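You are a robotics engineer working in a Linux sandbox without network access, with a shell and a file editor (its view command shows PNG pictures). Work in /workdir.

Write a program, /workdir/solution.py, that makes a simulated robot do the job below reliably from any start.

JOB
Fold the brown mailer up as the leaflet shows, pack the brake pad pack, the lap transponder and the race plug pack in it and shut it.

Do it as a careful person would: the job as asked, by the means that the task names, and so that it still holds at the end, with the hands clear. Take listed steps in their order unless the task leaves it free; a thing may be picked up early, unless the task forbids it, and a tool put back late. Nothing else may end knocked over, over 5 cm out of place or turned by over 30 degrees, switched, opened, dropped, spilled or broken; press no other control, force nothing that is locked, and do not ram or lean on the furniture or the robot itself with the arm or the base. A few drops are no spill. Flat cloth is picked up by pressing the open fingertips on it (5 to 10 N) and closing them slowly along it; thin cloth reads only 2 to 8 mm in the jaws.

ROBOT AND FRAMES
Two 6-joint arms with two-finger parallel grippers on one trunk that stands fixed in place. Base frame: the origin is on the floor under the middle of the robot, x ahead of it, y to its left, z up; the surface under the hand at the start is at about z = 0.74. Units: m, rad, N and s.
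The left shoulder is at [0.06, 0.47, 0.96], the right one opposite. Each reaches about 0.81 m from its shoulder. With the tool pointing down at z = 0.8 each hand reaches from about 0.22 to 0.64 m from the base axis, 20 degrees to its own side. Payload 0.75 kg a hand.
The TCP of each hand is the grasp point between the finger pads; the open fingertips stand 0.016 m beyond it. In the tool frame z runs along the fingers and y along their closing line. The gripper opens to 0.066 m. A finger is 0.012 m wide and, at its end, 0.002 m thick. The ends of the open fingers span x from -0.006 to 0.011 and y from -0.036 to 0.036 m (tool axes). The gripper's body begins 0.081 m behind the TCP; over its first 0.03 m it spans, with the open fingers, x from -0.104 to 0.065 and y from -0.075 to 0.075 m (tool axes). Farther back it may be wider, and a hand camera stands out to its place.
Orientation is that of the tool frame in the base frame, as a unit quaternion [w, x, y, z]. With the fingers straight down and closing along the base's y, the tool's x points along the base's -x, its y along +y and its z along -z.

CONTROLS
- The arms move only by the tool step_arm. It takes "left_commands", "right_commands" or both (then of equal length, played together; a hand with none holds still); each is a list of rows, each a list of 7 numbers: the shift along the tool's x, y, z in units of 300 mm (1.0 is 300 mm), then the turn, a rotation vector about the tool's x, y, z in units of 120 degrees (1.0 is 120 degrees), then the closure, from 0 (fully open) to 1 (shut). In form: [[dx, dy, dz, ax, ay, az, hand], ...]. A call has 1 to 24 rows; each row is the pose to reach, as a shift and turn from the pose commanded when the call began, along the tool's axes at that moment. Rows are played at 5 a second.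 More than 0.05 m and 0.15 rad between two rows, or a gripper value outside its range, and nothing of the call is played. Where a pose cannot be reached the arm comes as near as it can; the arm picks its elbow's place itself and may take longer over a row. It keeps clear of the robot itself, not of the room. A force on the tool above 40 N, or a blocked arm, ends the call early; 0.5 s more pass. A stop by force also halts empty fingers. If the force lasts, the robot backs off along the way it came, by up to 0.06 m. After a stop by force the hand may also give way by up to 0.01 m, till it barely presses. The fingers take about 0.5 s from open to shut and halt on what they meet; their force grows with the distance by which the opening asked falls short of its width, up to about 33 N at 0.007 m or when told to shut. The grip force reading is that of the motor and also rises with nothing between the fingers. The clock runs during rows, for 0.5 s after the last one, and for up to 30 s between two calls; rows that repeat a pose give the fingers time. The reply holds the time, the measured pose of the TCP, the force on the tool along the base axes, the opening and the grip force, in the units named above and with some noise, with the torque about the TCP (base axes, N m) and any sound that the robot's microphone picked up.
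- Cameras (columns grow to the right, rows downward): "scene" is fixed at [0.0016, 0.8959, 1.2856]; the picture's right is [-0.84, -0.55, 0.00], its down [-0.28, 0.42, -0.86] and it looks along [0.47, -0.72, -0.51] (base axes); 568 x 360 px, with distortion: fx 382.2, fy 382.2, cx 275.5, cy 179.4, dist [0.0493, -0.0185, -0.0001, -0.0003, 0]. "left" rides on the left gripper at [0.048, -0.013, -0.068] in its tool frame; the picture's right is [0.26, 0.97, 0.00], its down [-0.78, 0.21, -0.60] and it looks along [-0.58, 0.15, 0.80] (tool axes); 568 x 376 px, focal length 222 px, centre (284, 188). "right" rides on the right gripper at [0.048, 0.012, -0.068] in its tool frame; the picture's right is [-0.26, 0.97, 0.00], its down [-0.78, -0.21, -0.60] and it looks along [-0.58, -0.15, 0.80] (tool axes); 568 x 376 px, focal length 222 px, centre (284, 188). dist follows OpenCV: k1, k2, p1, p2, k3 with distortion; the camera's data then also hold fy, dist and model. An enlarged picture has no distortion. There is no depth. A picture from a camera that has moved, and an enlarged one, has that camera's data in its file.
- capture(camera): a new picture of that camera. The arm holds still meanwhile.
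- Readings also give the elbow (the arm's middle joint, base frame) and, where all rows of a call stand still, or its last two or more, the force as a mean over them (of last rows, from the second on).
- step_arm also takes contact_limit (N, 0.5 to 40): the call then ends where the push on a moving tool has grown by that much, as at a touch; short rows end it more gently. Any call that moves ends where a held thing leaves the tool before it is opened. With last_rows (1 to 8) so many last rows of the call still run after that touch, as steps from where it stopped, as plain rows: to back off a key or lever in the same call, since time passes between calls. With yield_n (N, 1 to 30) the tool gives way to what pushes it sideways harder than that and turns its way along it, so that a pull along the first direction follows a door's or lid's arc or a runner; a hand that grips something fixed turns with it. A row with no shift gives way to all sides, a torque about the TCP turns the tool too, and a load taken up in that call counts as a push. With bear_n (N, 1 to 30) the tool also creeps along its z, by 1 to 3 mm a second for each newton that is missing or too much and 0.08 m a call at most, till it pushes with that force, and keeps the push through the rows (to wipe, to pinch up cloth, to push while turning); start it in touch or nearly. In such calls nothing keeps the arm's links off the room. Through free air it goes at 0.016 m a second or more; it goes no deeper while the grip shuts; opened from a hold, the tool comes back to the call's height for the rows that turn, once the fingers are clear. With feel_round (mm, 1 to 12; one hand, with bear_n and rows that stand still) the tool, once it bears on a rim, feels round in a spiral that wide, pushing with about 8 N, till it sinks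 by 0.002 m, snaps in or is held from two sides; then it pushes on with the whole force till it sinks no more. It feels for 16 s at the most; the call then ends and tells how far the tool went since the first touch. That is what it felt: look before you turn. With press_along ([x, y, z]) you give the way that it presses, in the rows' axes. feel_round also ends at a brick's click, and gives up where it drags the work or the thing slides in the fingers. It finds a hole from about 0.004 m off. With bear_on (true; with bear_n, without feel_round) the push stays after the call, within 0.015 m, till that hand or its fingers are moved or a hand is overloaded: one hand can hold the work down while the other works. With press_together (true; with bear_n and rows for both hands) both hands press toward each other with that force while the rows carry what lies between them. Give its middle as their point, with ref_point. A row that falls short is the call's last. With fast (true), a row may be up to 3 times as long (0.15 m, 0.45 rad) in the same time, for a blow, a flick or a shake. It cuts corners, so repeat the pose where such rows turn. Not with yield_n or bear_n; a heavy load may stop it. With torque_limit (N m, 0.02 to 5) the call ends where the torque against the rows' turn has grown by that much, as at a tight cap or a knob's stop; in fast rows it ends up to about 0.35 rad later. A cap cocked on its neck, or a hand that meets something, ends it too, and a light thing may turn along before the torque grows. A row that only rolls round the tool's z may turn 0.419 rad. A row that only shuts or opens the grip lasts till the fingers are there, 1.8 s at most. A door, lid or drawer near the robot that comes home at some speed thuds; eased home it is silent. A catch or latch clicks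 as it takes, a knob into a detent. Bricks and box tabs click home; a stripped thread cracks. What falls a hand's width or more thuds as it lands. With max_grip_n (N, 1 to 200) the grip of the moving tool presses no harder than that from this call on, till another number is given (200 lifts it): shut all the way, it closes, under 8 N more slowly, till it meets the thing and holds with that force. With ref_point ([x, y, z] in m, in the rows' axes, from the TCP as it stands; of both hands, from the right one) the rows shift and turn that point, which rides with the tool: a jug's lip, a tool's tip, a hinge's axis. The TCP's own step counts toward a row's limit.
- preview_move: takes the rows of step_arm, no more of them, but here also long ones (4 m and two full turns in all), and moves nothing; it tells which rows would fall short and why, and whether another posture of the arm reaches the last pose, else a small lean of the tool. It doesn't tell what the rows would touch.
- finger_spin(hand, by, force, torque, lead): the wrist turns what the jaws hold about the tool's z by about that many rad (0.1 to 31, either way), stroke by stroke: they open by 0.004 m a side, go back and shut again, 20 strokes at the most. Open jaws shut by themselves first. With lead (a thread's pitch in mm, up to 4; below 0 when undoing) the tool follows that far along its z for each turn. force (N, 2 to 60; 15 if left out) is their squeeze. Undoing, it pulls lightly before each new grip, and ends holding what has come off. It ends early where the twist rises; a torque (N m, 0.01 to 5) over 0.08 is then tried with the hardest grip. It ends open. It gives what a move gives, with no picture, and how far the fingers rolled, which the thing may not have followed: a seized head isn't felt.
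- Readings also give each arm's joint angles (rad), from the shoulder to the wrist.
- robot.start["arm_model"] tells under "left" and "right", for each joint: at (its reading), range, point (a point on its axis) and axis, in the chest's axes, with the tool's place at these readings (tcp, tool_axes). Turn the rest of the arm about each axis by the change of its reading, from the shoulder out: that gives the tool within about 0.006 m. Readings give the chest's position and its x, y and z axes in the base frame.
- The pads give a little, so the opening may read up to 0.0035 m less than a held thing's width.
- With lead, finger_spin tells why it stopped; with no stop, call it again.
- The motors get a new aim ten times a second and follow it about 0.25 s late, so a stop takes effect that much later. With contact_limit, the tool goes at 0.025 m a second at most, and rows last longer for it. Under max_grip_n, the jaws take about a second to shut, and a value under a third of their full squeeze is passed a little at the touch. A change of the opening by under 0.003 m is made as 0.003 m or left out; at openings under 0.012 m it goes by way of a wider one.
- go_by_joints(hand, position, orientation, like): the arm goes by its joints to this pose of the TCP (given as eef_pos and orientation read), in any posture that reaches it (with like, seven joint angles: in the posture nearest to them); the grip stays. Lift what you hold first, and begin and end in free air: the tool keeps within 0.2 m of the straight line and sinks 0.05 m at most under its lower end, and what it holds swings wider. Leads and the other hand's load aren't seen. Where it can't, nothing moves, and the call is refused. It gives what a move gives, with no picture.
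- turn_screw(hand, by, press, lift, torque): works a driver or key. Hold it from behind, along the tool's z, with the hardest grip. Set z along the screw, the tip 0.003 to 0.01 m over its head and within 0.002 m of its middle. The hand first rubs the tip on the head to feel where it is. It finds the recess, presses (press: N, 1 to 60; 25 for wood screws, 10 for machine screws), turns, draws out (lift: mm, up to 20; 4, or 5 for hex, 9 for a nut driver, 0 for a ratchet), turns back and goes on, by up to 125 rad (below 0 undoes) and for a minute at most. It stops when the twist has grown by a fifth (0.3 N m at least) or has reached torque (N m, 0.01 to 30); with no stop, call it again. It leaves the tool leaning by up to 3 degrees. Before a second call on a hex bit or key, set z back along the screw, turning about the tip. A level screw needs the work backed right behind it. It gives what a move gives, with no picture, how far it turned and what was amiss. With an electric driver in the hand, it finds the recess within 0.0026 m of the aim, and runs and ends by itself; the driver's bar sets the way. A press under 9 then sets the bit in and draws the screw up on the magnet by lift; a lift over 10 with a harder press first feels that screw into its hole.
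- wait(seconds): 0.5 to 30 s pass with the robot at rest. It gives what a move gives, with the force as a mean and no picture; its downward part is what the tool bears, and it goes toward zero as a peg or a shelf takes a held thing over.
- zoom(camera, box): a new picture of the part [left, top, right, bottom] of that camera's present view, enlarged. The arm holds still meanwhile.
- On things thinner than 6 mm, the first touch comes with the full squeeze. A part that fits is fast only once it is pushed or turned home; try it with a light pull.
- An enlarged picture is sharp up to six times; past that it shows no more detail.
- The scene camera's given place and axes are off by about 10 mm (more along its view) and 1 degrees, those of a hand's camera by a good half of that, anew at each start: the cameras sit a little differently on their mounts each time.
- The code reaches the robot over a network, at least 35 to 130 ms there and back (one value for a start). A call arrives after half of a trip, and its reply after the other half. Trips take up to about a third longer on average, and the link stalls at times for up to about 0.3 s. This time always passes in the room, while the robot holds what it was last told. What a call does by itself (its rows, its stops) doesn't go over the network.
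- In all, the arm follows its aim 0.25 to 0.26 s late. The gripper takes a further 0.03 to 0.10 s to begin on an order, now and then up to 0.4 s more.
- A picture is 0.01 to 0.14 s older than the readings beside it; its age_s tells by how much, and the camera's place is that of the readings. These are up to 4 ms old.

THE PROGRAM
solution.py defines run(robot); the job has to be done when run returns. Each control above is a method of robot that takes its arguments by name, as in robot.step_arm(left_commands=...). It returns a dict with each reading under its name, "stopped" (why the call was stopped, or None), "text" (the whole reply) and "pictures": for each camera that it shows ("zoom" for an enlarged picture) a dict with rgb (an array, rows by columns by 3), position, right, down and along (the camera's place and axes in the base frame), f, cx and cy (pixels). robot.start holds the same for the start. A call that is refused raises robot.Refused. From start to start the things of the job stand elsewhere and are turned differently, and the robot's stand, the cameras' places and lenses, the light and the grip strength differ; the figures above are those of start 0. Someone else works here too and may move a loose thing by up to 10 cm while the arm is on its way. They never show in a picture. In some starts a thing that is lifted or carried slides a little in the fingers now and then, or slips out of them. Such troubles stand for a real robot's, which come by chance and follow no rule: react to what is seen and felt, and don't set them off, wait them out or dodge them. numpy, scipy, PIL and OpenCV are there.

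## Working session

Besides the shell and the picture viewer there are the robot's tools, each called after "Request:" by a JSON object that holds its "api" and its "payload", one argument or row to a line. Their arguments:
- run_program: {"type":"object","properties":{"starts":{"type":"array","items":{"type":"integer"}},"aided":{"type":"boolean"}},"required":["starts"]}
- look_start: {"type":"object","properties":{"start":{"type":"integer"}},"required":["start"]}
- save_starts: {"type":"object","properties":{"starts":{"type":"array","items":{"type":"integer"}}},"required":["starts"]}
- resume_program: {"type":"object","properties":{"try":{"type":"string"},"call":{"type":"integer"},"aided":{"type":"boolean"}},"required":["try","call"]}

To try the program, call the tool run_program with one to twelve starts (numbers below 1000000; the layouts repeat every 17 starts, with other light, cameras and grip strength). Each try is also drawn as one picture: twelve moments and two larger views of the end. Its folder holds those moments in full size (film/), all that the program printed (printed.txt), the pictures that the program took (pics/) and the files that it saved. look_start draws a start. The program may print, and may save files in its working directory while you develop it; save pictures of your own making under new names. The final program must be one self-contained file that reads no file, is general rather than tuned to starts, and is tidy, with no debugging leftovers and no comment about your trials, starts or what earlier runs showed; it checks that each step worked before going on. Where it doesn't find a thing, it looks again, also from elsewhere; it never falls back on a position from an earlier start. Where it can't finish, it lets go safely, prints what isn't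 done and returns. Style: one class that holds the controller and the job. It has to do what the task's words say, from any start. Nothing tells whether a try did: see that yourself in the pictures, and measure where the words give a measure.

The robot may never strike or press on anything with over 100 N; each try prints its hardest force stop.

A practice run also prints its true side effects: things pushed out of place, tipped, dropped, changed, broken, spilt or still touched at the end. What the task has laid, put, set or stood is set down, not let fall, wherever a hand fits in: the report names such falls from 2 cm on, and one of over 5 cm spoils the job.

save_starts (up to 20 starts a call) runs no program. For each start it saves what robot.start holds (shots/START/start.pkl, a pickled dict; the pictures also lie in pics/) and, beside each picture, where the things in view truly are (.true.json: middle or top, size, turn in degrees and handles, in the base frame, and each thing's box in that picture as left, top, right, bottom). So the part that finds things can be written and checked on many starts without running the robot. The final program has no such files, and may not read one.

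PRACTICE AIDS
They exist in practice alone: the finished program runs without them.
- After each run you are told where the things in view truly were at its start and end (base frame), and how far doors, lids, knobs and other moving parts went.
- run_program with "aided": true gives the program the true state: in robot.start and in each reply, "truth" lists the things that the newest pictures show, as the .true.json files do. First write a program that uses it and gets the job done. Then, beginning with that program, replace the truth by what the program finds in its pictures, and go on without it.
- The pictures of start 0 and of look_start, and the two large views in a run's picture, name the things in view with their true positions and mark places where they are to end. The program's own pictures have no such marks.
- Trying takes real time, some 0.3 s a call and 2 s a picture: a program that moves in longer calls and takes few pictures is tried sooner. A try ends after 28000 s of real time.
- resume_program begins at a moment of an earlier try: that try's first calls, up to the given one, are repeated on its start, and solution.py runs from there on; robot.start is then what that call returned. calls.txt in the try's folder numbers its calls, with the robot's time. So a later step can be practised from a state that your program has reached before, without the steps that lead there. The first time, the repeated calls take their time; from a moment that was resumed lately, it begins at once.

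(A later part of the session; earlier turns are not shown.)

Request:
{"api": "run_program", "payload": {
  "starts": [0,2,7],
  "aided": true
}}

```text
start 0: the program ran to its end; ended at 326 s after 209 calls; force stops 0; side effects: none; picture: runs/047_start0/film.png
truly, at the start (base frame, m): brown mailer middle [0.483, 0.195, 0.741], turned 33.0 degrees; brake pad pack middle [0.308, 0.513, 0.748], turned 66.0 degrees; brown mailer inside top [0.481, 0.198, 0.743], turned 33.0 degrees; lap transponder middle [0.477, -0.118, 0.749], turned -170.0 degrees; race plug pack middle [0.519, -0.264, 0.751], turned 111.0 degrees; brown mailer lid middle [0.393, 0.334, 0.741], turned to -0.0 degrees (shut 90.0, open 0.0); brown mailer back wall middle [0.438, 0.265, 0.741], turned to -0.0 degrees (shut 90.0, open 0.0); brown mailer left lid wing middle [0.31, 0.281, 0.741], turned to 0.0 degrees (shut 90.0, open 0.0); brown mailer tuck flap middle [0.351, 0.4, 0.741], turned to -0.0 degrees (shut 90.0, open 0.0); brown mailer left back ear middle [0.347, 0.205, 0.741], turned to 0.0 degrees (shut 90.0, open 0.0); brown mailer right lid wing middle [0.476, 0.388, 0.741], turned to 0.0 degrees (shut 90.0, open 0.0); brown mailer right back ear middle [0.53, 0.323, 0.741], turned to 0.0 degrees (shut 90.0, open 0.0); brown mailer left front ear middle [0.436, 0.067, 0.741], turned to -0.0 degrees (shut 90.0, open 0.0); brown mailer left inner wall middle [0.329, 0.096, 0.741], turned to 0.0 degrees (shut 90.0, open 0.0); brown mailer left outer wall middle [0.384, 0.131, 0.741], turned to -0.0 degrees (shut 90.0, open 0.0); brown mailer left wall top middle [0.356, 0.113, 0.741], turned to 0.0 degrees (shut 90.0, open 0.0)
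truly, at the end (base frame, m): brown mailer middle [0.383, -0.003, 0.741], turned -87.0 degrees; brake pad pack middle [0.308, 0.513, 0.748], turned 66.0 degrees; brown mailer inside top [0.387, -0.002, 0.743], turned -87.0 degrees; lap transponder middle [0.43, -0.322, 0.749], turned 150.0 degrees; race plug pack middle [0.546, -0.28, 0.751], turned 112.0 degrees; brown mailer right lid wing middle [0.441, -0.099, 0.853], turned to 0.0 degrees (shut 90.0, open 0.0); brown mailer left lid wing middle [0.432, 0.098, 0.853], turned to 0.0 degrees (shut 90.0, open 0.0); brown mailer left front ear middle [0.315, 0.102, 0.769], turned to -13.1 degrees (shut 90.0, open 0.0); brown mailer right front ear middle [0.325, -0.113, 0.769], turned to -13.1 degrees (shut 90.0, open 0.0); brown mailer right inner wall middle [0.392, -0.185, 0.741], turned to 0.1 degrees (shut 90.0, open 0.0); brown mailer left inner wall middle [0.375, 0.18, 0.742], turned to 0.1 degrees (shut 90.0, open 0.0); brown mailer right wall top middle [0.39, -0.153, 0.742], turned to -0.2 degrees (shut 90.0, open 0.0); brown mailer left wall top middle [0.377, 0.148, 0.742], turned to -0.0 degrees (shut 90.0, open 0.0); brown mailer right outer wall middle [0.389, -0.12, 0.742], turned to 0.0 degrees (shut 90.0, open 0.0); brown mailer left outer wall middle [0.378, 0.115, 0.742], turned to 0.0 degrees (shut 90.0, open 0.0); brown mailer right back ear middle [0.449, -0.108, 0.769], turned to -12.4 degrees (shut 90.0, open 0.0)
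truly, parts that move: brown mailer lid turns from 90 (shut) to 0 (open) degrees: -0 at the start, -0 to 15.3 on the way, 6.4 at the end; brown mailer back wall turns from 90 (shut) to 0 (open) degrees: -0 at the start, -0 to 148.3 on the way, 87.4 at the end; brown mailer left lid wing turns from 90 (shut) to 0 (open) degrees: 0 at the start, 0 to 11.9 on the way, 0 at the end; brown mailer tuck flap turns from 90 (shut) to 0 (open) degrees: -0 at the start, -0 to -0 on the way, 0 at the end; brown mailer left back ear turns from 90 (shut) to 0 (open) degrees: 0 at the start, -27.8 to 0.1 on the way, -12.4 at the end; brown mailer right lid wing turns from 90 (shut) to 0 (open) degrees: 0 at the start, 0 to 0.1 on the way, 0 at the end; brown mailer right back ear turns from 90 (shut) to 0 (open) degrees: 0 at the start, -27.8 to 0 on the way, -12.4 at the end; brown mailer left front ear turns from 90 (shut) to 0 (open) degrees: -0 at the start, -27.9 to -0 on the way, -13.1 at the end
 2.] 0.3 t1 | l [ 6.3 92.   5.1]/[ 2.4  0.  -0.8] r [ 17.3  -6.6 103.5]/[17.4 24.3 -6.4]
[obs:back t=164 #122]  | M [ 3. -1.  2.] 0.3 t1 | l [ 6.3 92.1  5.2]/[ 2.4  0.1 -0.8] r [ -0.2 -77.7  44.6]/[-0.2 -0.7 -3.4]
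[raised t=178 #129]  | M [2. 0. 2.] -0.7 t0 | l [ 7.5 92.8  5. ]/[ 3.  -0.1 -0.9] r [ 42.   42.3 108.4]/[21.3 25.1 -8.7]
[obs:back t=182 #132]  | M [2. 0. 2.] -0.7 t0 | l [ 7.4 92.9  5. ]/[ 2.9 -0.  -0.9] r [ 19.7 -35.5  42.9]/[-1.   0.4 -3.8]
[raised t=199 #142] BW=2.5 | M [2. 0. 4.] -0.7 t3 | l [ 7.7 92.5  5.1]/[ 3.2 -0.4 -0.8] r [ 19.   11.4 114.7]/[ 20.5  26.7 -10. ]
[obs:back t=202 #145]  | M [2. 0. 4.] -0.7 t3 | l [ 7.6 92.7  5.1]/[ 3.1 -0.2 -0.9] r [ -1.1 -77.2  44.9]/[ 0.4 -0.5 -2.1]
[raised t=218 #154] BW=48.3 FW=6.1 LOW=4.5 ROW=2.7 | M [ 2. 18. 42.] -0.7 t49 | l [ 7.9 92.7  5.3]/[ 3.4 -0.3 -0.7] r [  0.8 -14.  116.2]/[ 2.4  3.5 -6.7]
[obs:back t=222 #157] BW=17.6 FW=0.8 LOW=3.3 | M [ 2.  2. 18.] -0.7 t18 | l [ 7.7 92.6  5.1]/[ 3.2 -0.3 -0.8] r [ -1.9 -76.6  41.1]/[-0.3  0.8 -3.1]
[under t=227 #161] LOW=1.0 ROW=1.0 | M [ 3.  4. 19.] -0.7 t18 | l [-26.9  18.4  28. ]/[3.3 1.4 3.9] r [ 19.6 -68.3  53.4]/[-2.4  0.6  1.6]
[obs:front t=230 #163] FW=49.4 | M [3. 3. 1.] 0.3 t0 | l [-28.3  15.8   5.6]/[ 1.9 -1.2 -0.5] r [ 21.8 -57.1  50.3]/[-0.2 -2.8  0.3]
[72 t=237 #166] FW=67.9 | M [2. 0. 1.] -0.7 t0 | l [-28.9  13.5   5.6]/[ 2.2 -1.1 -0.5] r [ 17.6 -42.9  55.5]/[-4.4 -4.3 -0.4]
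[obs:front t=242 #170] BW=18.3 FW=37.3 | M [2. 1. 1.] -0.7 t0 | l [-28.1  40.8   5. ]/[ 0.7  1.8 -0.6] r [ 21.3 -67.3  31.4]/[-0.7  0.3  0.6]
[front over t=255 #174] FW=147.0 LFE=-27.9 RFE=-27.9 ROW=0.3 | M [2. 1. 1.] 0.3 t0 | l [-28.4  40.8   4.6]/[ 0.4  2.8 -0.9] r [26.3 -5.4 33.2]/[0.9 2.5 3.3]
[obs:front,back,left front ear,right front ear t=264 #181] FW=86.3 LFE=-13.1 RFE=-13.1 | M [ 3.  5. 19.] 0.3 t19 | 
[obs:back t=269 #184]  | M [2. 2. 1.] 0.3 t0 | l [-149.6  140.6  100.8]/[0.4 0.6 0.8] r [ -3.4 -12.2   2.7]/[ 1.   0.8 -2.4]
[72 t=283 #188] BW=68.8 LLW=11.5 lid=6.7 | M [2. 0. 1.] -0.7 t0 | l [-109.2   55.8  126.1]/[-1.4  0.9 -3.6] r [ -3.9 -14.1   2.9]/[ 0.9  0.8 -2.3]
[obs:back t=294 #195] LLW=1.4 lid=0.7 | M [1. 0. 2.] -0.7 t0 | l [-170.   157.7   79.8]/[-1.8  1.9 -1.6] r [187.8  14.8   4.6]/[-0.9 -0.2 -0.8]
[back over t=314 #201] BW=148.3 FW=82.4 LBE=-27.8 LLW=0.0 lid=7.2 RBE=-27.8 | M [2. 1. 1.] -0.7 t0 | l [ 1.8 -2.7 39.2]/[ 11.8 -13.3   9.2] r [188.8  15.2   4.6]/[-1.   0.3 -0.9]
[obs:back,lid,front t=326 #209] LOW=0.0 RBE=-12.4 | M [2. 1. 1.] -0.7 t0 |

start 2: the program ran to its end; ended at 214 s after 136 calls; force stops 0; side effects: none; picture: runs/047_start2/film.png
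truly, at the start (base frame, m): brown mailer middle [0.293, -0.065, 0.741], turned -105.0 degrees; brake pad pack middle [0.364, 0.303, 0.748], turned 111.0 degrees; brown mailer inside top [0.297, -0.066, 0.743], turned -105.0 degrees; lap transponder middle [0.271, -0.397, 0.749], turned -169.0 degrees; race plug pack middle [0.394, -0.286, 0.751], turned 20.0 degrees; brown mailer left outer wall middle [0.324, 0.049, 0.741], turned to -0.0 degrees (shut 90.0, open 0.0); brown mailer left back ear middle [0.401, 0.018, 0.741], turned to 0.0 degrees (shut 90.0, open 0.0); brown mailer left wall top middle [0.333, 0.08, 0.741], turned to 0.0 degrees (shut 90.0, open 0.0); brown mailer left inner wall middle [0.341, 0.111, 0.741], turned to 0.0 degrees (shut 90.0, open 0.0); brown mailer back wall middle [0.373, -0.087, 0.741], turned to -0.0 degrees (shut 90.0, open 0.0); brown mailer left front ear middle [0.242, 0.061, 0.741], turned to -0.0 degrees (shut 90.0, open 0.0); brown mailer left lid wing middle [0.479, -0.014, 0.741], turned to 0.0 degrees (shut 90.0, open 0.0); brown mailer right lid wing middle [0.427, -0.204, 0.741], turned to 0.0 degrees (shut 90.0, open 0.0); brown mailer front wall middle [0.213, -0.043, 0.741], turned to 0.0 degrees (shut 90.0, open 0.0); brown mailer lid middle [0.452, -0.109, 0.741], turned to -0.0 degrees (shut 90.0, open 0.0); brown mailer right back ear middle [0.343, -0.192, 0.741], turned to 0.0 degrees (shut 90.0, open 0.0)
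truly, at the end (base frame, m): brown mailer middle [0.372, 0.034, 0.741], turned -74.0 degrees; brake pad pack middle [0.37, 0.363, 0.748], turned 112.0 degrees; brown mailer inside top [0.375, 0.035, 0.743], turned -74.0 degrees; race plug pack middle [0.394, -0.286, 0.751], turned 20.0 degrees; brown mailer left lid wing middle [0.394, 0.143, 0.853], turned to 0.0 degrees (shut 90.0, open 0.0); brown mailer right lid wing middle [0.449, -0.046, 0.853], turned to 0.0 degrees (shut 90.0, open 0.0); brown mailer right front ear middle [0.339, -0.087, 0.769], turned to -17.7 degrees (shut 90.0, open 0.0); brown mailer left front ear middle [0.28, 0.12, 0.769], turned to -17.7 degrees (shut 90.0, open 0.0); brown mailer right inner wall middle [0.422, -0.142, 0.742], turned to 0.1 degrees (shut 90.0, open 0.0); brown mailer left inner wall middle [0.321, 0.21, 0.742], turned to 0.1 degrees (shut 90.0, open 0.0); brown mailer right wall top middle [0.413, -0.111, 0.742], turned to -0.1 degrees (shut 90.0, open 0.0); brown mailer left wall top middle [0.33, 0.179, 0.742], turned to 0.0 degrees (shut 90.0, open 0.0); brown mailer right outer wall middle [0.404, -0.079, 0.742], turned to 0.0 degrees (shut 90.0, open 0.0); brown mailer left outer wall middle [0.339, 0.148, 0.742], turned to 0.0 degrees (shut 90.0, open 0.0); brown mailer right back ear middle [0.46, -0.053, 0.769], turned to -13.6 degrees (shut 90.0, open 0.0); brown mailer left back ear middle [0.4, 0.155, 0.769], turned to -13.6 degrees (shut 90.0, open 0.0)
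truly, parts that move: brown mailer left outer wall turns from 90 (shut) to 0 (open) degrees: -0 at the start, -0 to 3.5 on the way, 0 at the end; brown mailer left back ear turns from 90 (shut) to 0 (open) degrees: 0 at the start, -30.1 to 0.1 on the way, -13.6 at the end; brown mailer left wall top turns from 90 (shut) to 0 (open) degrees: 0 at the start, -0.1 to 0 on the way, 0 at the end; brown mailer left inner wall turns from 90 (shut) to 0 (open) degrees: 0 at the start, 0 to 0.1 on the way, 0.1 at the end; brown mailer back wall turns from 90 (shut) to 0 (open) degrees: -0 at the start, -0 to 148.9 on the way, 88 at the end; brown mailer left front ear turns from 90 (shut) to 0 (open) degrees: -0 at the start, -36.6 to -0 on the way, -17.7 at the end; brown mailer left lid wing turns from 90 (shut) to 0 (open) degrees: 0 at the start, 0 to 11.8 on the way, 0 at the end; brown mailer right lid wing turns from 90 (shut) to 0 (open) degrees: 0 at the start, 0 to 0.1 on the way, 0 at the end
2, -0.286,  0.365])}
pick brake pad pack left 0.95 [ 0.001 -0.     0.054]
   lifted l [-373.9  -30.7   40.3]/[-0.7 -1.9 -2.2] g49.3 F[-1.  1. -8.]
aside brake pad pack [0.37  0.36  1.965] [0.369 0.362 1.95 ]
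slid 36 36 [-0.0118 -0.0124 -0.0839]
slid 6 6 [-0.0027 -0.0006 -0.0168]
survey 0.94 223/0.13 248/0.12 199/0.23 188/0.18 189/0.46 194/0.11 221/0.34 174/0.16 194/0.24 197/0.25 155/0.31 70/0.13 315/0.14 9/0.06 13/0.28
gauge [-0.0014 -0.0009  0.0004]
[ready t=78 #71]  | M [-1.  2.  2.] -0.0 t0 | l [-114.1   36.4  138.7]/[0. 0. 0.] r [179.1 -36.2 138.4]/[0. 0. 0.]
[obs:back t=86 #74]  | M [-1.  2.  2.] -0.0 t0 | l [ 4.6 91.7  5.8]/[ 0.7 -0.3 -0.1] r [  9.1 -78.3  63. ]/[-0.9 -0.3  3. ]
[raised t=101 #81] BW=38.1 FW=5.7 LOW=3.5 ROW=3.5 | M [-1. 14. 35.] -0.0 t38 | l [ 5.1 92.   6. ]/[ 1.2 -0.   0.1] r [ -0.1 -33.2 105.7]/[ 0.2 -2.5 -4.3]
[obs:back t=104 #84] BW=14.3 FW=1.0 LOW=2.8 ROW=2.8 | M [-0.  4. 15.] -0.0 t14 | l [ 5.2 92.   5.8]/[ 1.3 -0.  -0.2] r [  0.5 -77.1  45.1]/[ 0.8 -0.3 -2.9]
[under t=109 #88] LOW=1.2 ROW=1.2 | M [ 1.  4. 15.] -0.0 t15 | l [-25.2  18.6  26.7]/[5.  1.6 2.6] r [ 19.6 -70.3  43.7]/[-2.4  0.9  1.4]
[obs:front t=112 #90] FW=34.9 | M [0. 5. 1.] 2.0 t0 | l [-27.6  17.    6.2]/[ 2.6 -0.   0.1] r [ 21.9 -64.7  39. ]/[-0.1 -0.   1. ]
[72 t=120 #93] FW=67.0 | M [-0.  2.  1.] -0.0 t0 | l [-28.1  14.1   6.2]/[ 2.7 -0.1  0.2] r [ 16.2 -42.9  54.5]/[-5.8 -4.2 -1.4]
[obs:front t=126 #97] BW=12.0 FW=36.7 | M [-0.  2.  1.] -0.0 t0 | l [-27.1  41.4   5.7]/[1.7 2.4 0.1] r [ 23.1 -68.5  31.6]/[ 1.1 -0.9  0.7]
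[front over t=140 #101] FW=149.0 LFE=-36.6 LOW=0.2 RFE=-36.6 ROW=0.3 | M [0. 4. 1.] -0.0 t0 | l [-27.3  42.8   5.5]/[ 1.5  3.8 -0. ] r [28.1 -5.2 32.3]/[2.8 2.6 2.4]
[obs:front,back,left front ear,right front ear t=148 #108] FW=87.5 LFE=-17.7 RFE=-17.7 | M [ 1.  5. 13.] -0.0 t12 | 
[obs:back t=154 #111]  | M [1. 4. 1.] -0.0 t0 | l [-149.   141.7  100.6]/[1.  1.7 0.6] r [ -4.8 -13.2   4.9]/[-0.4 -0.2 -0.2]
[72 t=169 #115] BW=67.6 LLW=11.1 lid=7.4 | M [-1.  2.  1.] -0.0 t0 | l [-109.3   56.3  126.4]/[-1.6  1.3 -3.3] r [ -6.6 -15.7   4.9]/[-0.4 -0.1 -0.2]
[obs:back t=180 #122] LLW=1.2 lid=0.6 | M [-2.  3.  2.] -0.0 t0 | l [-170.5  155.3   80.8]/[-2.3 -0.6 -0.5] r [189.2  17.6   5.5]/[0.4 2.6 0. ]
[back over t=201 #128] BW=148.9 FW=83.5 LBE=-30.1 LLW=0.0 lid=5.6 RBE=-30.1 | M [-0.  3.  1.] -0.0 t0 | l [ 2.  -2.2 38.7]/[ 12.  -12.8   8.8] r [190.9  16.5   5.2]/[ 0.5  3.  -0.2]
[obs:back,lid,front t=213 #136] RBE=-13.6 | M [-0.  3.  1.] -0.0 t0 |

start 7: the program crashed; ended at 150 s after 113 calls; force stops 0; side effects: post box back is still touched; picture: runs/047_start7/film.png
truly, at the start (base frame, m): brown mailer middle [0.307, -0.162, 0.741], turned -102.0 degrees; brake pad pack middle [0.426, 0.186, 0.748], turned -173.0 degrees; brown mailer inside top [0.311, -0.163, 0.743], turned -102.0 degrees; lap transponder middle [0.445, -0.453, 0.749], turned 169.0 degrees; race plug pack middle [0.231, -0.442, 0.751], turned 79.0 degrees; brown mailer left front ear middle [0.249, -0.039, 0.741], turned to -0.0 degrees (shut 90.0, open 0.0); brown mailer left outer wall middle [0.331, -0.047, 0.741], turned to -0.0 degrees (shut 90.0, open 0.0); brown mailer left wall top middle [0.338, -0.014, 0.741], turned to 0.0 degrees (shut 90.0, open 0.0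); brown mailer left inner wall middle [0.344, 0.017, 0.741], turned to 0.0 degrees (shut 90.0, open 0.0); brown mailer front wall middle [0.225, -0.145, 0.741], turned to -0.0 degrees (shut 90.0, open 0.0); brown mailer left back ear middle [0.409, -0.073, 0.741], turned to 0.0 degrees (shut 90.0, open 0.0); brown mailer right inner wall middle [0.269, -0.341, 0.741], turned to 0.0 degrees (shut 90.0, open 0.0); brown mailer right wall top middle [0.276, -0.31, 0.741], turned to 0.0 degrees (shut 90.0, open 0.0); brown mailer back wall middle [0.389, -0.179, 0.741], turned to -0.0 degrees (shut 90.0, open 0.0); brown mailer right outer wall middle [0.283, -0.278, 0.741], turned to -0.0 degrees (shut 90.0, open 0.0); brown mailer right back ear middle [0.365, -0.285, 0.741], turned to 0.0 degrees (shut 90.0, open 0.0)
truly, at the end (base frame, m): brown mailer middle [0.378, -0.006, 0.742], turned -91.0 degrees; brake pad pack middle [0.494, 0.3, 0.748], turned -173.0 degrees; brown mailer inside top [0.382, -0.007, 0.743], turned -91.0 degrees; lap transponder middle [0.445, -0.453, 0.749], turned 169.0 degrees; race plug pack middle [0.231, -0.442, 0.751], turned 79.0 degrees; brown mailer back wall middle [0.461, -0.007, 0.741], turned to 0.0 degrees (shut 90.0, open 0.0); brown mailer front wall middle [0.294, -0.006, 0.742], turned to -0.1 degrees (shut 90.0, open 0.0); brown mailer lid middle [0.543, -0.008, 0.742], turned to 0.1 degrees (shut 90.0, open 0.0); brown mailer left back ear middle [0.461, 0.101, 0.742], turned to 0.1 degrees (shut 90.0, open 0.0); brown mailer right back ear middle [0.459, -0.116, 0.742], turned to 0.0 degrees (shut 90.0, open 0.0); brown mailer left lid wing middle [0.544, 0.091, 0.742], turned to 0.1 degrees (shut 90.0, open 0.0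); brown mailer left front ear middle [0.296, 0.103, 0.742], turned to 0.1 degrees (shut 90.0, open 0.0); brown mailer right lid wing middle [0.543, -0.107, 0.742], turned to 0.0 degrees (shut 90.0, open 0.0); brown mailer right front ear middle [0.294, -0.114, 0.742], turned to 0.1 degrees (shut 90.0, open 0.0); brown mailer left outer wall middle [0.379, 0.111, 0.742], turned to 0.1 degrees (shut 90.0, open 0.0); brown mailer tuck flap middle [0.621, -0.009, 0.742], turned to -0.0 degrees (shut 90.0, open 0.0)
truly, parts that move: brown mailer left front ear turns from 90 (shut) to 0 (open) degrees: -0 at the start, -0 to 0.1 on the way, 0.1 at the end; brown mailer left outer wall turns from 90 (shut) to 0 (open) degrees: -0 at the start, -0 to 0.4 on the way, 0.1 at the end; brown mailer left wall top turns from 90 (shut) to 0 (open) degrees: 0 at the start, 0 to 0 on the way, -0 at the end; brown mailer left inner wall turns from 90 (shut) to 0 (open) degrees: 0 at the start, 0 to 0 on the way, 0 at the end; brown mailer front wall turns from 90 (shut) to 0 (open) degrees: -0 at the start, -0.1 to 0.9 on the way, -0.1 at the end; brown mailer left back ear turns from 90 (shut) to 0 (open) degrees: 0 at the start, 0 to 0.1 on the way, 0.1 at the end; brown mailer right inner wall turns from 90 (shut) to 0 (open) degrees: 0 at the start, 0 to 0 on the way, 0 at the end; brown mailer right wall top turns from 90 (shut) to 0 (open) degrees: 0 at the start, 0 to 0 on the way, -0 at the end
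 -0.1602 -1.7806] bench [0. 0. 0.] {'brake pad pack': array([0.422, 0.186, 0.132]), 'lap transponder': array([ 0.449, -0.448,  2.924]), 'race plug pack': array([ 0.225, -0.438,  1.341])}
pick brake pad pack left 0.86 [-0.001  0.002 -0.031]
   lifted l [-367.1   42.5   39.3]/[-1.9 -1.9 -3.2] g49.2 F[-1. -0. -8.]
aside brake pad pack [0.49  0.3   0.101] [0.491 0.301 0.125]
slid 28 28 [-0.001  -0.017  -0.0252]
slid 5 5 [ 0.0008 -0.0026 -0.0113]
survey 0.95 238/0.23 216/0.22 190/0.25 204/0.50 175/0.33 193/0.19 211/0.23 227/0.26 200/0.27 230/0.28 111/0.23 145/0.29 274/0.11 31/0.84 30/1.79
gauge [-0.0034  0.0038  0.0068]
[ready t=73 #71]  | M [4. 3. 2.] -0.4 t0 | l [-153.4   -6.5  138.7]/[0. 0. 0.] r [150.9  -2.3 137.7]/[0. 0. 0.]
[obs:back t=81 #74]  | M [4. 3. 2.] -0.4 t0 | l [ 4.4 92.9  5.3]/[ 0.5  0.9 -0.7] r [  7.5 -78.   62.4]/[-2.5  0.   2.4]
[raised t=94 #80] FW=0.9 | M [4. 3. 2.] -0.4 t0 | l [ 4.7 92.6  5.4]/[ 0.8  0.6 -0.5] r [ 17.2  -5.8 103.8]/[17.  26.4 -6.2]
[obs:back t=97 #83]  | M [4. 3. 2.] -0.4 t0 | l [ 4.5 92.7  5.3]/[ 0.6  0.7 -0.6] r [  0.3 -79.1  45.4]/[ 0.  -0.6 -2.6]
[raised t=113 #92]  | M [5. 3. 2.] -0.4 t0 | l [ 4.8 92.3  5.5]/[ 0.9  0.3 -0.4] r [ 19.5   4.2 109.8]/[19.2 28.8 -8.2]
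[obs:back t=116 #95]  | M [5. 3. 2.] -0.4 t0 | l [ 4.7 92.5  5.2]/[ 0.8  0.5 -0.7] r [ -0.7 -78.5  45.4]/[-1.1 -0.2 -2.8]
[raised t=129 #101] FW=-0.1 | M [4. 3. 2.] -0.4 t0 | l [ 4.1 92.2  5.6]/[ 1.2  0.2 -0.4] r [ 20.3  11.4 117.8]/[20.3 28.  -7.6]
[obs:back t=133 #104]  | M [4. 3. 2.] -0.4 t0 | l [ 4.  92.4  5.3]/[ 1.1  0.4 -0.6] r [  0.2 -80.2  45.2]/[ 0.2 -1.7 -2.9]
[raised t=146 #110]  | M [4. 3. 2.] -0.4 t0 | l [ 4.8 91.4  5.8]/[ 1.9 -0.6 -0.2] r [ 22.5  13.7 115.5]/[21.9 30.3 -9.9]
[obs:back t=150 #113]  | M [4. 3. 2.] -0.4 t0 | l [ 4.5 91.5  5.6]/[ 1.6 -0.5 -0.4] r [  0.7 -78.8  45.5]/[ 0.2 -0.3 -2.4]
Traceback (most recent call last):
  File "solution.py", line 1518, in run
    s=Packer(Counting(robot)); job(s)
                               ~~~^^^
  File "solution.py", line 1516, in job
    s.start_front(h); s.fold_front(h); s.start_back(OTHER[h]); s.fold_back(OTHER[h])
    ~~~~~~~~~~~~~^^^
  File "solution.py", line 1144, in start_front
    raise Stuck("the front edge did not come up")
<run_path>.Stuck: the front edge did not come up
```

```bash
cd /workdir && ls -la . dev runs | head -120 && wc -l dev/p*_*.py
```

```text
.:
total 128
drwxr-xr-x  7 agent agent  4096 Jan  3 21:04 .
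drwxr-xr-x 22 root  root   4096 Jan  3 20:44 ..
drwxr-xr-x  3 agent agent  4096 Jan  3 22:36 dev
drwxr-xr-x  2 agent agent  4096 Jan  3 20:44 pics
drwxr-xr-x 50 agent agent  4096 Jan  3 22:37 runs
drwxr-xr-x 19 agent agent  4096 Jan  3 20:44 shots
-rw-r--r--  1 agent agent 87934 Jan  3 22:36 solution.py
drwxr-xr-x  3 agent agent  4096 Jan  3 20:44 start0
-rw-r--r--  1 agent agent   306 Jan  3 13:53 tools_mont.py

dev:
total 272
drwxr-xr-x 3 agent agent  4096 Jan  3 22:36 .
drwxr-xr-x 7 agent agent  4096 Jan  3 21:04 ..
-rw-r--r-- 1 agent agent  5011 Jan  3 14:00 ba0.py
-rw-r--r-- 1 agent agent  1651 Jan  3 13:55 base0.py
-rw-r--r-- 1 agent agent  1499 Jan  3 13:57 base1.py
-rw-r--r-- 1 agent agent   945 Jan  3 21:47 build.py
-rw-r--r-- 1 agent agent  1777 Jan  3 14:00 cal0.py
-rw-r--r-- 1 agent agent  1701 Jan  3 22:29 col0.py
-rw-r--r-- 1 agent agent   641 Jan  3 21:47 dry.py
-rw-r--r-- 1 agent agent  1271 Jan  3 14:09 e1.py
-rw-r--r-- 1 agent agent  1256 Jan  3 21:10 e10.py
-rw-r--r-- 1 agent agent  3590 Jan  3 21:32 e11.py
-rw-r--r-- 1 agent agent  1151 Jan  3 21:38 e12.py
-rw-r--r-- 1 agent agent  2787 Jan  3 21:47 e13.py
-rw-r--r-- 1 agent agent  2072 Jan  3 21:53 e14.py
-rw-r--r-- 1 agent agent  3998 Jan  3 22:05 e15.py
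-rw-r--r-- 1 agent agent  1276 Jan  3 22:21 e16.py
-rw-r--r-- 1 agent agent   972 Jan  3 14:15 e2.py
-rw-r--r-- 1 agent agent  1106 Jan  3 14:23 e3.py
-rw-r--r-- 1 agent agent  1111 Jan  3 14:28 e4.py
-rw-r--r-- 1 agent agent   645 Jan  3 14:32 e5.py
-rw-r--r-- 1 agent agent  3285 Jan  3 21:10 e6.py
-rw-r--r-- 1 agent agent   944 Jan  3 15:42 e7.py
-rw-r--r-- 1 agent agent   911 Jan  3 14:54 e8.py
-rw-r--r-- 1 agent agent  1540 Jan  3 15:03 e9.py
-rw-r--r-- 1 agent agent   575 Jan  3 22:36 f1.py
-rw-r--r-- 1 agent agent  2751 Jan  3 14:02 fing0.py
-rw-r--r-- 1 agent agent  8482 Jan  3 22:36 geo.py
-rw-r--r-- 1 agent agent  1232 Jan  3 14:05 id0.py
-rw-r--r-- 1 agent agent  1646 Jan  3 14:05 id1.py
-rw-r--r-- 1 agent agent  1942 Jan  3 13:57 kin.py
-rw-r--r-- 1 agent agent  1369 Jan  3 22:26 leaf0.py
-rw-r--r-- 1 agent agent   901 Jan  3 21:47 lib.py
drwxr-xr-x 2 agent agent  4096 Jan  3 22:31 old
-rw-r--r-- 1 agent agent  4054 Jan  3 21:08 opt.py
-rw-r--r-- 1 agent agent 12931 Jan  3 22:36 p0_head.py
-rw-r--r-- 1 agent agent  8868 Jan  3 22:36 p1_arm.py
-rw-r--r-- 1 agent agent 14208 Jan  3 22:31 p2_see.py
-rw-r--r-- 1 agent agent  8574 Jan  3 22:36 p3_start.py
-rw-r--r-- 1 agent agent 10078 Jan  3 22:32 p4_moves.py
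-rw-r--r-- 1 agent agent  9027 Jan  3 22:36 p5_things.py
-rw-r--r-- 1 agent agent 19523 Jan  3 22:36 p6_fold.py
-rw-r--r-- 1 agent agent  4149 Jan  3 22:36 p9_dev.py
-rw-r--r-- 1 agent agent   925 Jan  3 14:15 pics.py
-rw-r--r-- 1 agent agent   716 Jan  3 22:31 t_items.py
-rw-r--r-- 1 agent agent   912 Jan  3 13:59 vis0.py

runs:
total 200
drwxr-xr-x 50 agent agent 4096 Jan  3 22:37 .
drwxr-xr-x  7 agent agent 4096 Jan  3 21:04 ..
drwxr-xr-x  2 agent agent 4096 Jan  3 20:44 002_start1
drwxr-xr-x  2 agent agent 4096 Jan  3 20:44 003_start5
drwxr-xr-x  2 agent agent 4096 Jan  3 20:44 004_start5
drwxr-xr-x  2 agent agent 4096 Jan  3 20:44 005_start5
drwxr-xr-x  2 agent agent 4096 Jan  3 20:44 006_start5
drwxr-xr-x  2 agent agent 4096 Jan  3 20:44 007_start5
drwxr-xr-x  2 agent agent 4096 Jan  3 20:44 008_start5
drwxr-xr-x  2 agent agent 4096 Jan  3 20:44 009_start5
drwxr-xr-x  2 agent agent 4096 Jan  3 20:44 010_start5
drwxr-xr-x  2 agent agent 4096 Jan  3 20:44 011_start5
drwxr-xr-x  2 agent agent 4096 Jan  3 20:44 012_start5
drwxr-xr-x  2 agent agent 4096 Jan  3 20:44 013_start5
drwxr-xr-x  2 agent agent 4096 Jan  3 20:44 014_start5
drwxr-xr-x  2 agent agent 4096 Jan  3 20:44 015_start5
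drwxr-xr-x  2 agent agent 4096 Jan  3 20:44 016_start5
drwxr-xr-x  2 agent agent 4096 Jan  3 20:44 017_start5
drwxr-xr-x  2 agent agent 4096 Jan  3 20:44 018_start5
drwxr-xr-x  2 agent agent 4096 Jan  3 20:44 019_start5
drwxr-xr-x  2 agent agent 4096 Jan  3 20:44 020_start5
drwxr-xr-x  2 agent agent 4096 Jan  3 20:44 021_start5
drwxr-xr-x  2 agent agent 4096 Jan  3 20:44 022_start5
drwxr-xr-x  2 agent agent 4096 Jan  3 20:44 023_start5
drwxr-xr-x  2 agent agent 4096 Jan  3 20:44 024_start5
drwxr-xr-x  2 agent agent 4096 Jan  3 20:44 025_start5
drwxr-xr-x  2 agent agent 4096 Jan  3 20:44 026_start5
drwxr-xr-x  2 agent agent 4096 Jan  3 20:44 027_start5
drwxr-xr-x  2 agent agent 4096 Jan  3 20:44 028_start5
drwxr-xr-x  2 agent agent 4096 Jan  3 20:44 029_start5
drwxr-xr-x  2 agent agent 4096 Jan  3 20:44 030_start5
drwxr-xr-x  2 agent agent 4096 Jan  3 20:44 031_start5
drwxr-xr-x  2 agent agent 4096 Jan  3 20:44 032_start5
drwxr-xr-x  2 agent agent 4096 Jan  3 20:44 033_start5
drwxr-xr-x  2 agent agent 4096 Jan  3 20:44 034_start5
drwxr-xr-x  4 agent agent 4096 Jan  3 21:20 035_start5
drwxr-xr-x  4 agent agent 4096 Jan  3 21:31 036_start5
drwxr-xr-x  4 agent agent 4096 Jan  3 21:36 037_start5
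drwxr-xr-x  4 agent agent 4096 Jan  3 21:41 038_start5
drwxr-xr-x  4 agent agent 4096 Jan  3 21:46 039_start5
drwxr-xr-x  4 agent agent 4096 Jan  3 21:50 040_start5
drwxr-xr-x  4 agent agent 4096 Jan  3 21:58 041_start5
drwxr-xr-x  4 agent agent 4096 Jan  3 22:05 042_start5
drwxr-xr-x  4 agent agent 4096 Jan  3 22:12 043_start5
drwxr-xr-x  4 agent agent 4096 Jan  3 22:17 044_start5
drwxr-xr-x  4 agent agent 4096 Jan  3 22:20 045_start5
drwxr-xr-x  4 agent agent 4096 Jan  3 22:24 046_start5
drwxr-xr-x  4 agent agent 4096 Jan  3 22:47 047_start0
drwxr-xr-x  4 agent agent 4096 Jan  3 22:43 047_start2
drwxr-xr-x  4 agent agent 4096 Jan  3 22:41 047_start7
  269 dev/p0_head.py
  161 dev/p1_arm.py
  245 dev/p2_see.py
  143 dev/p3_start.py
  156 dev/p4_moves.py
  151 dev/p5_things.py
  326 dev/p6_fold.py
   57 dev/p9_dev.py
 1508 total
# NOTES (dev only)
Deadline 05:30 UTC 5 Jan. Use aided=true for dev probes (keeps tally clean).
```

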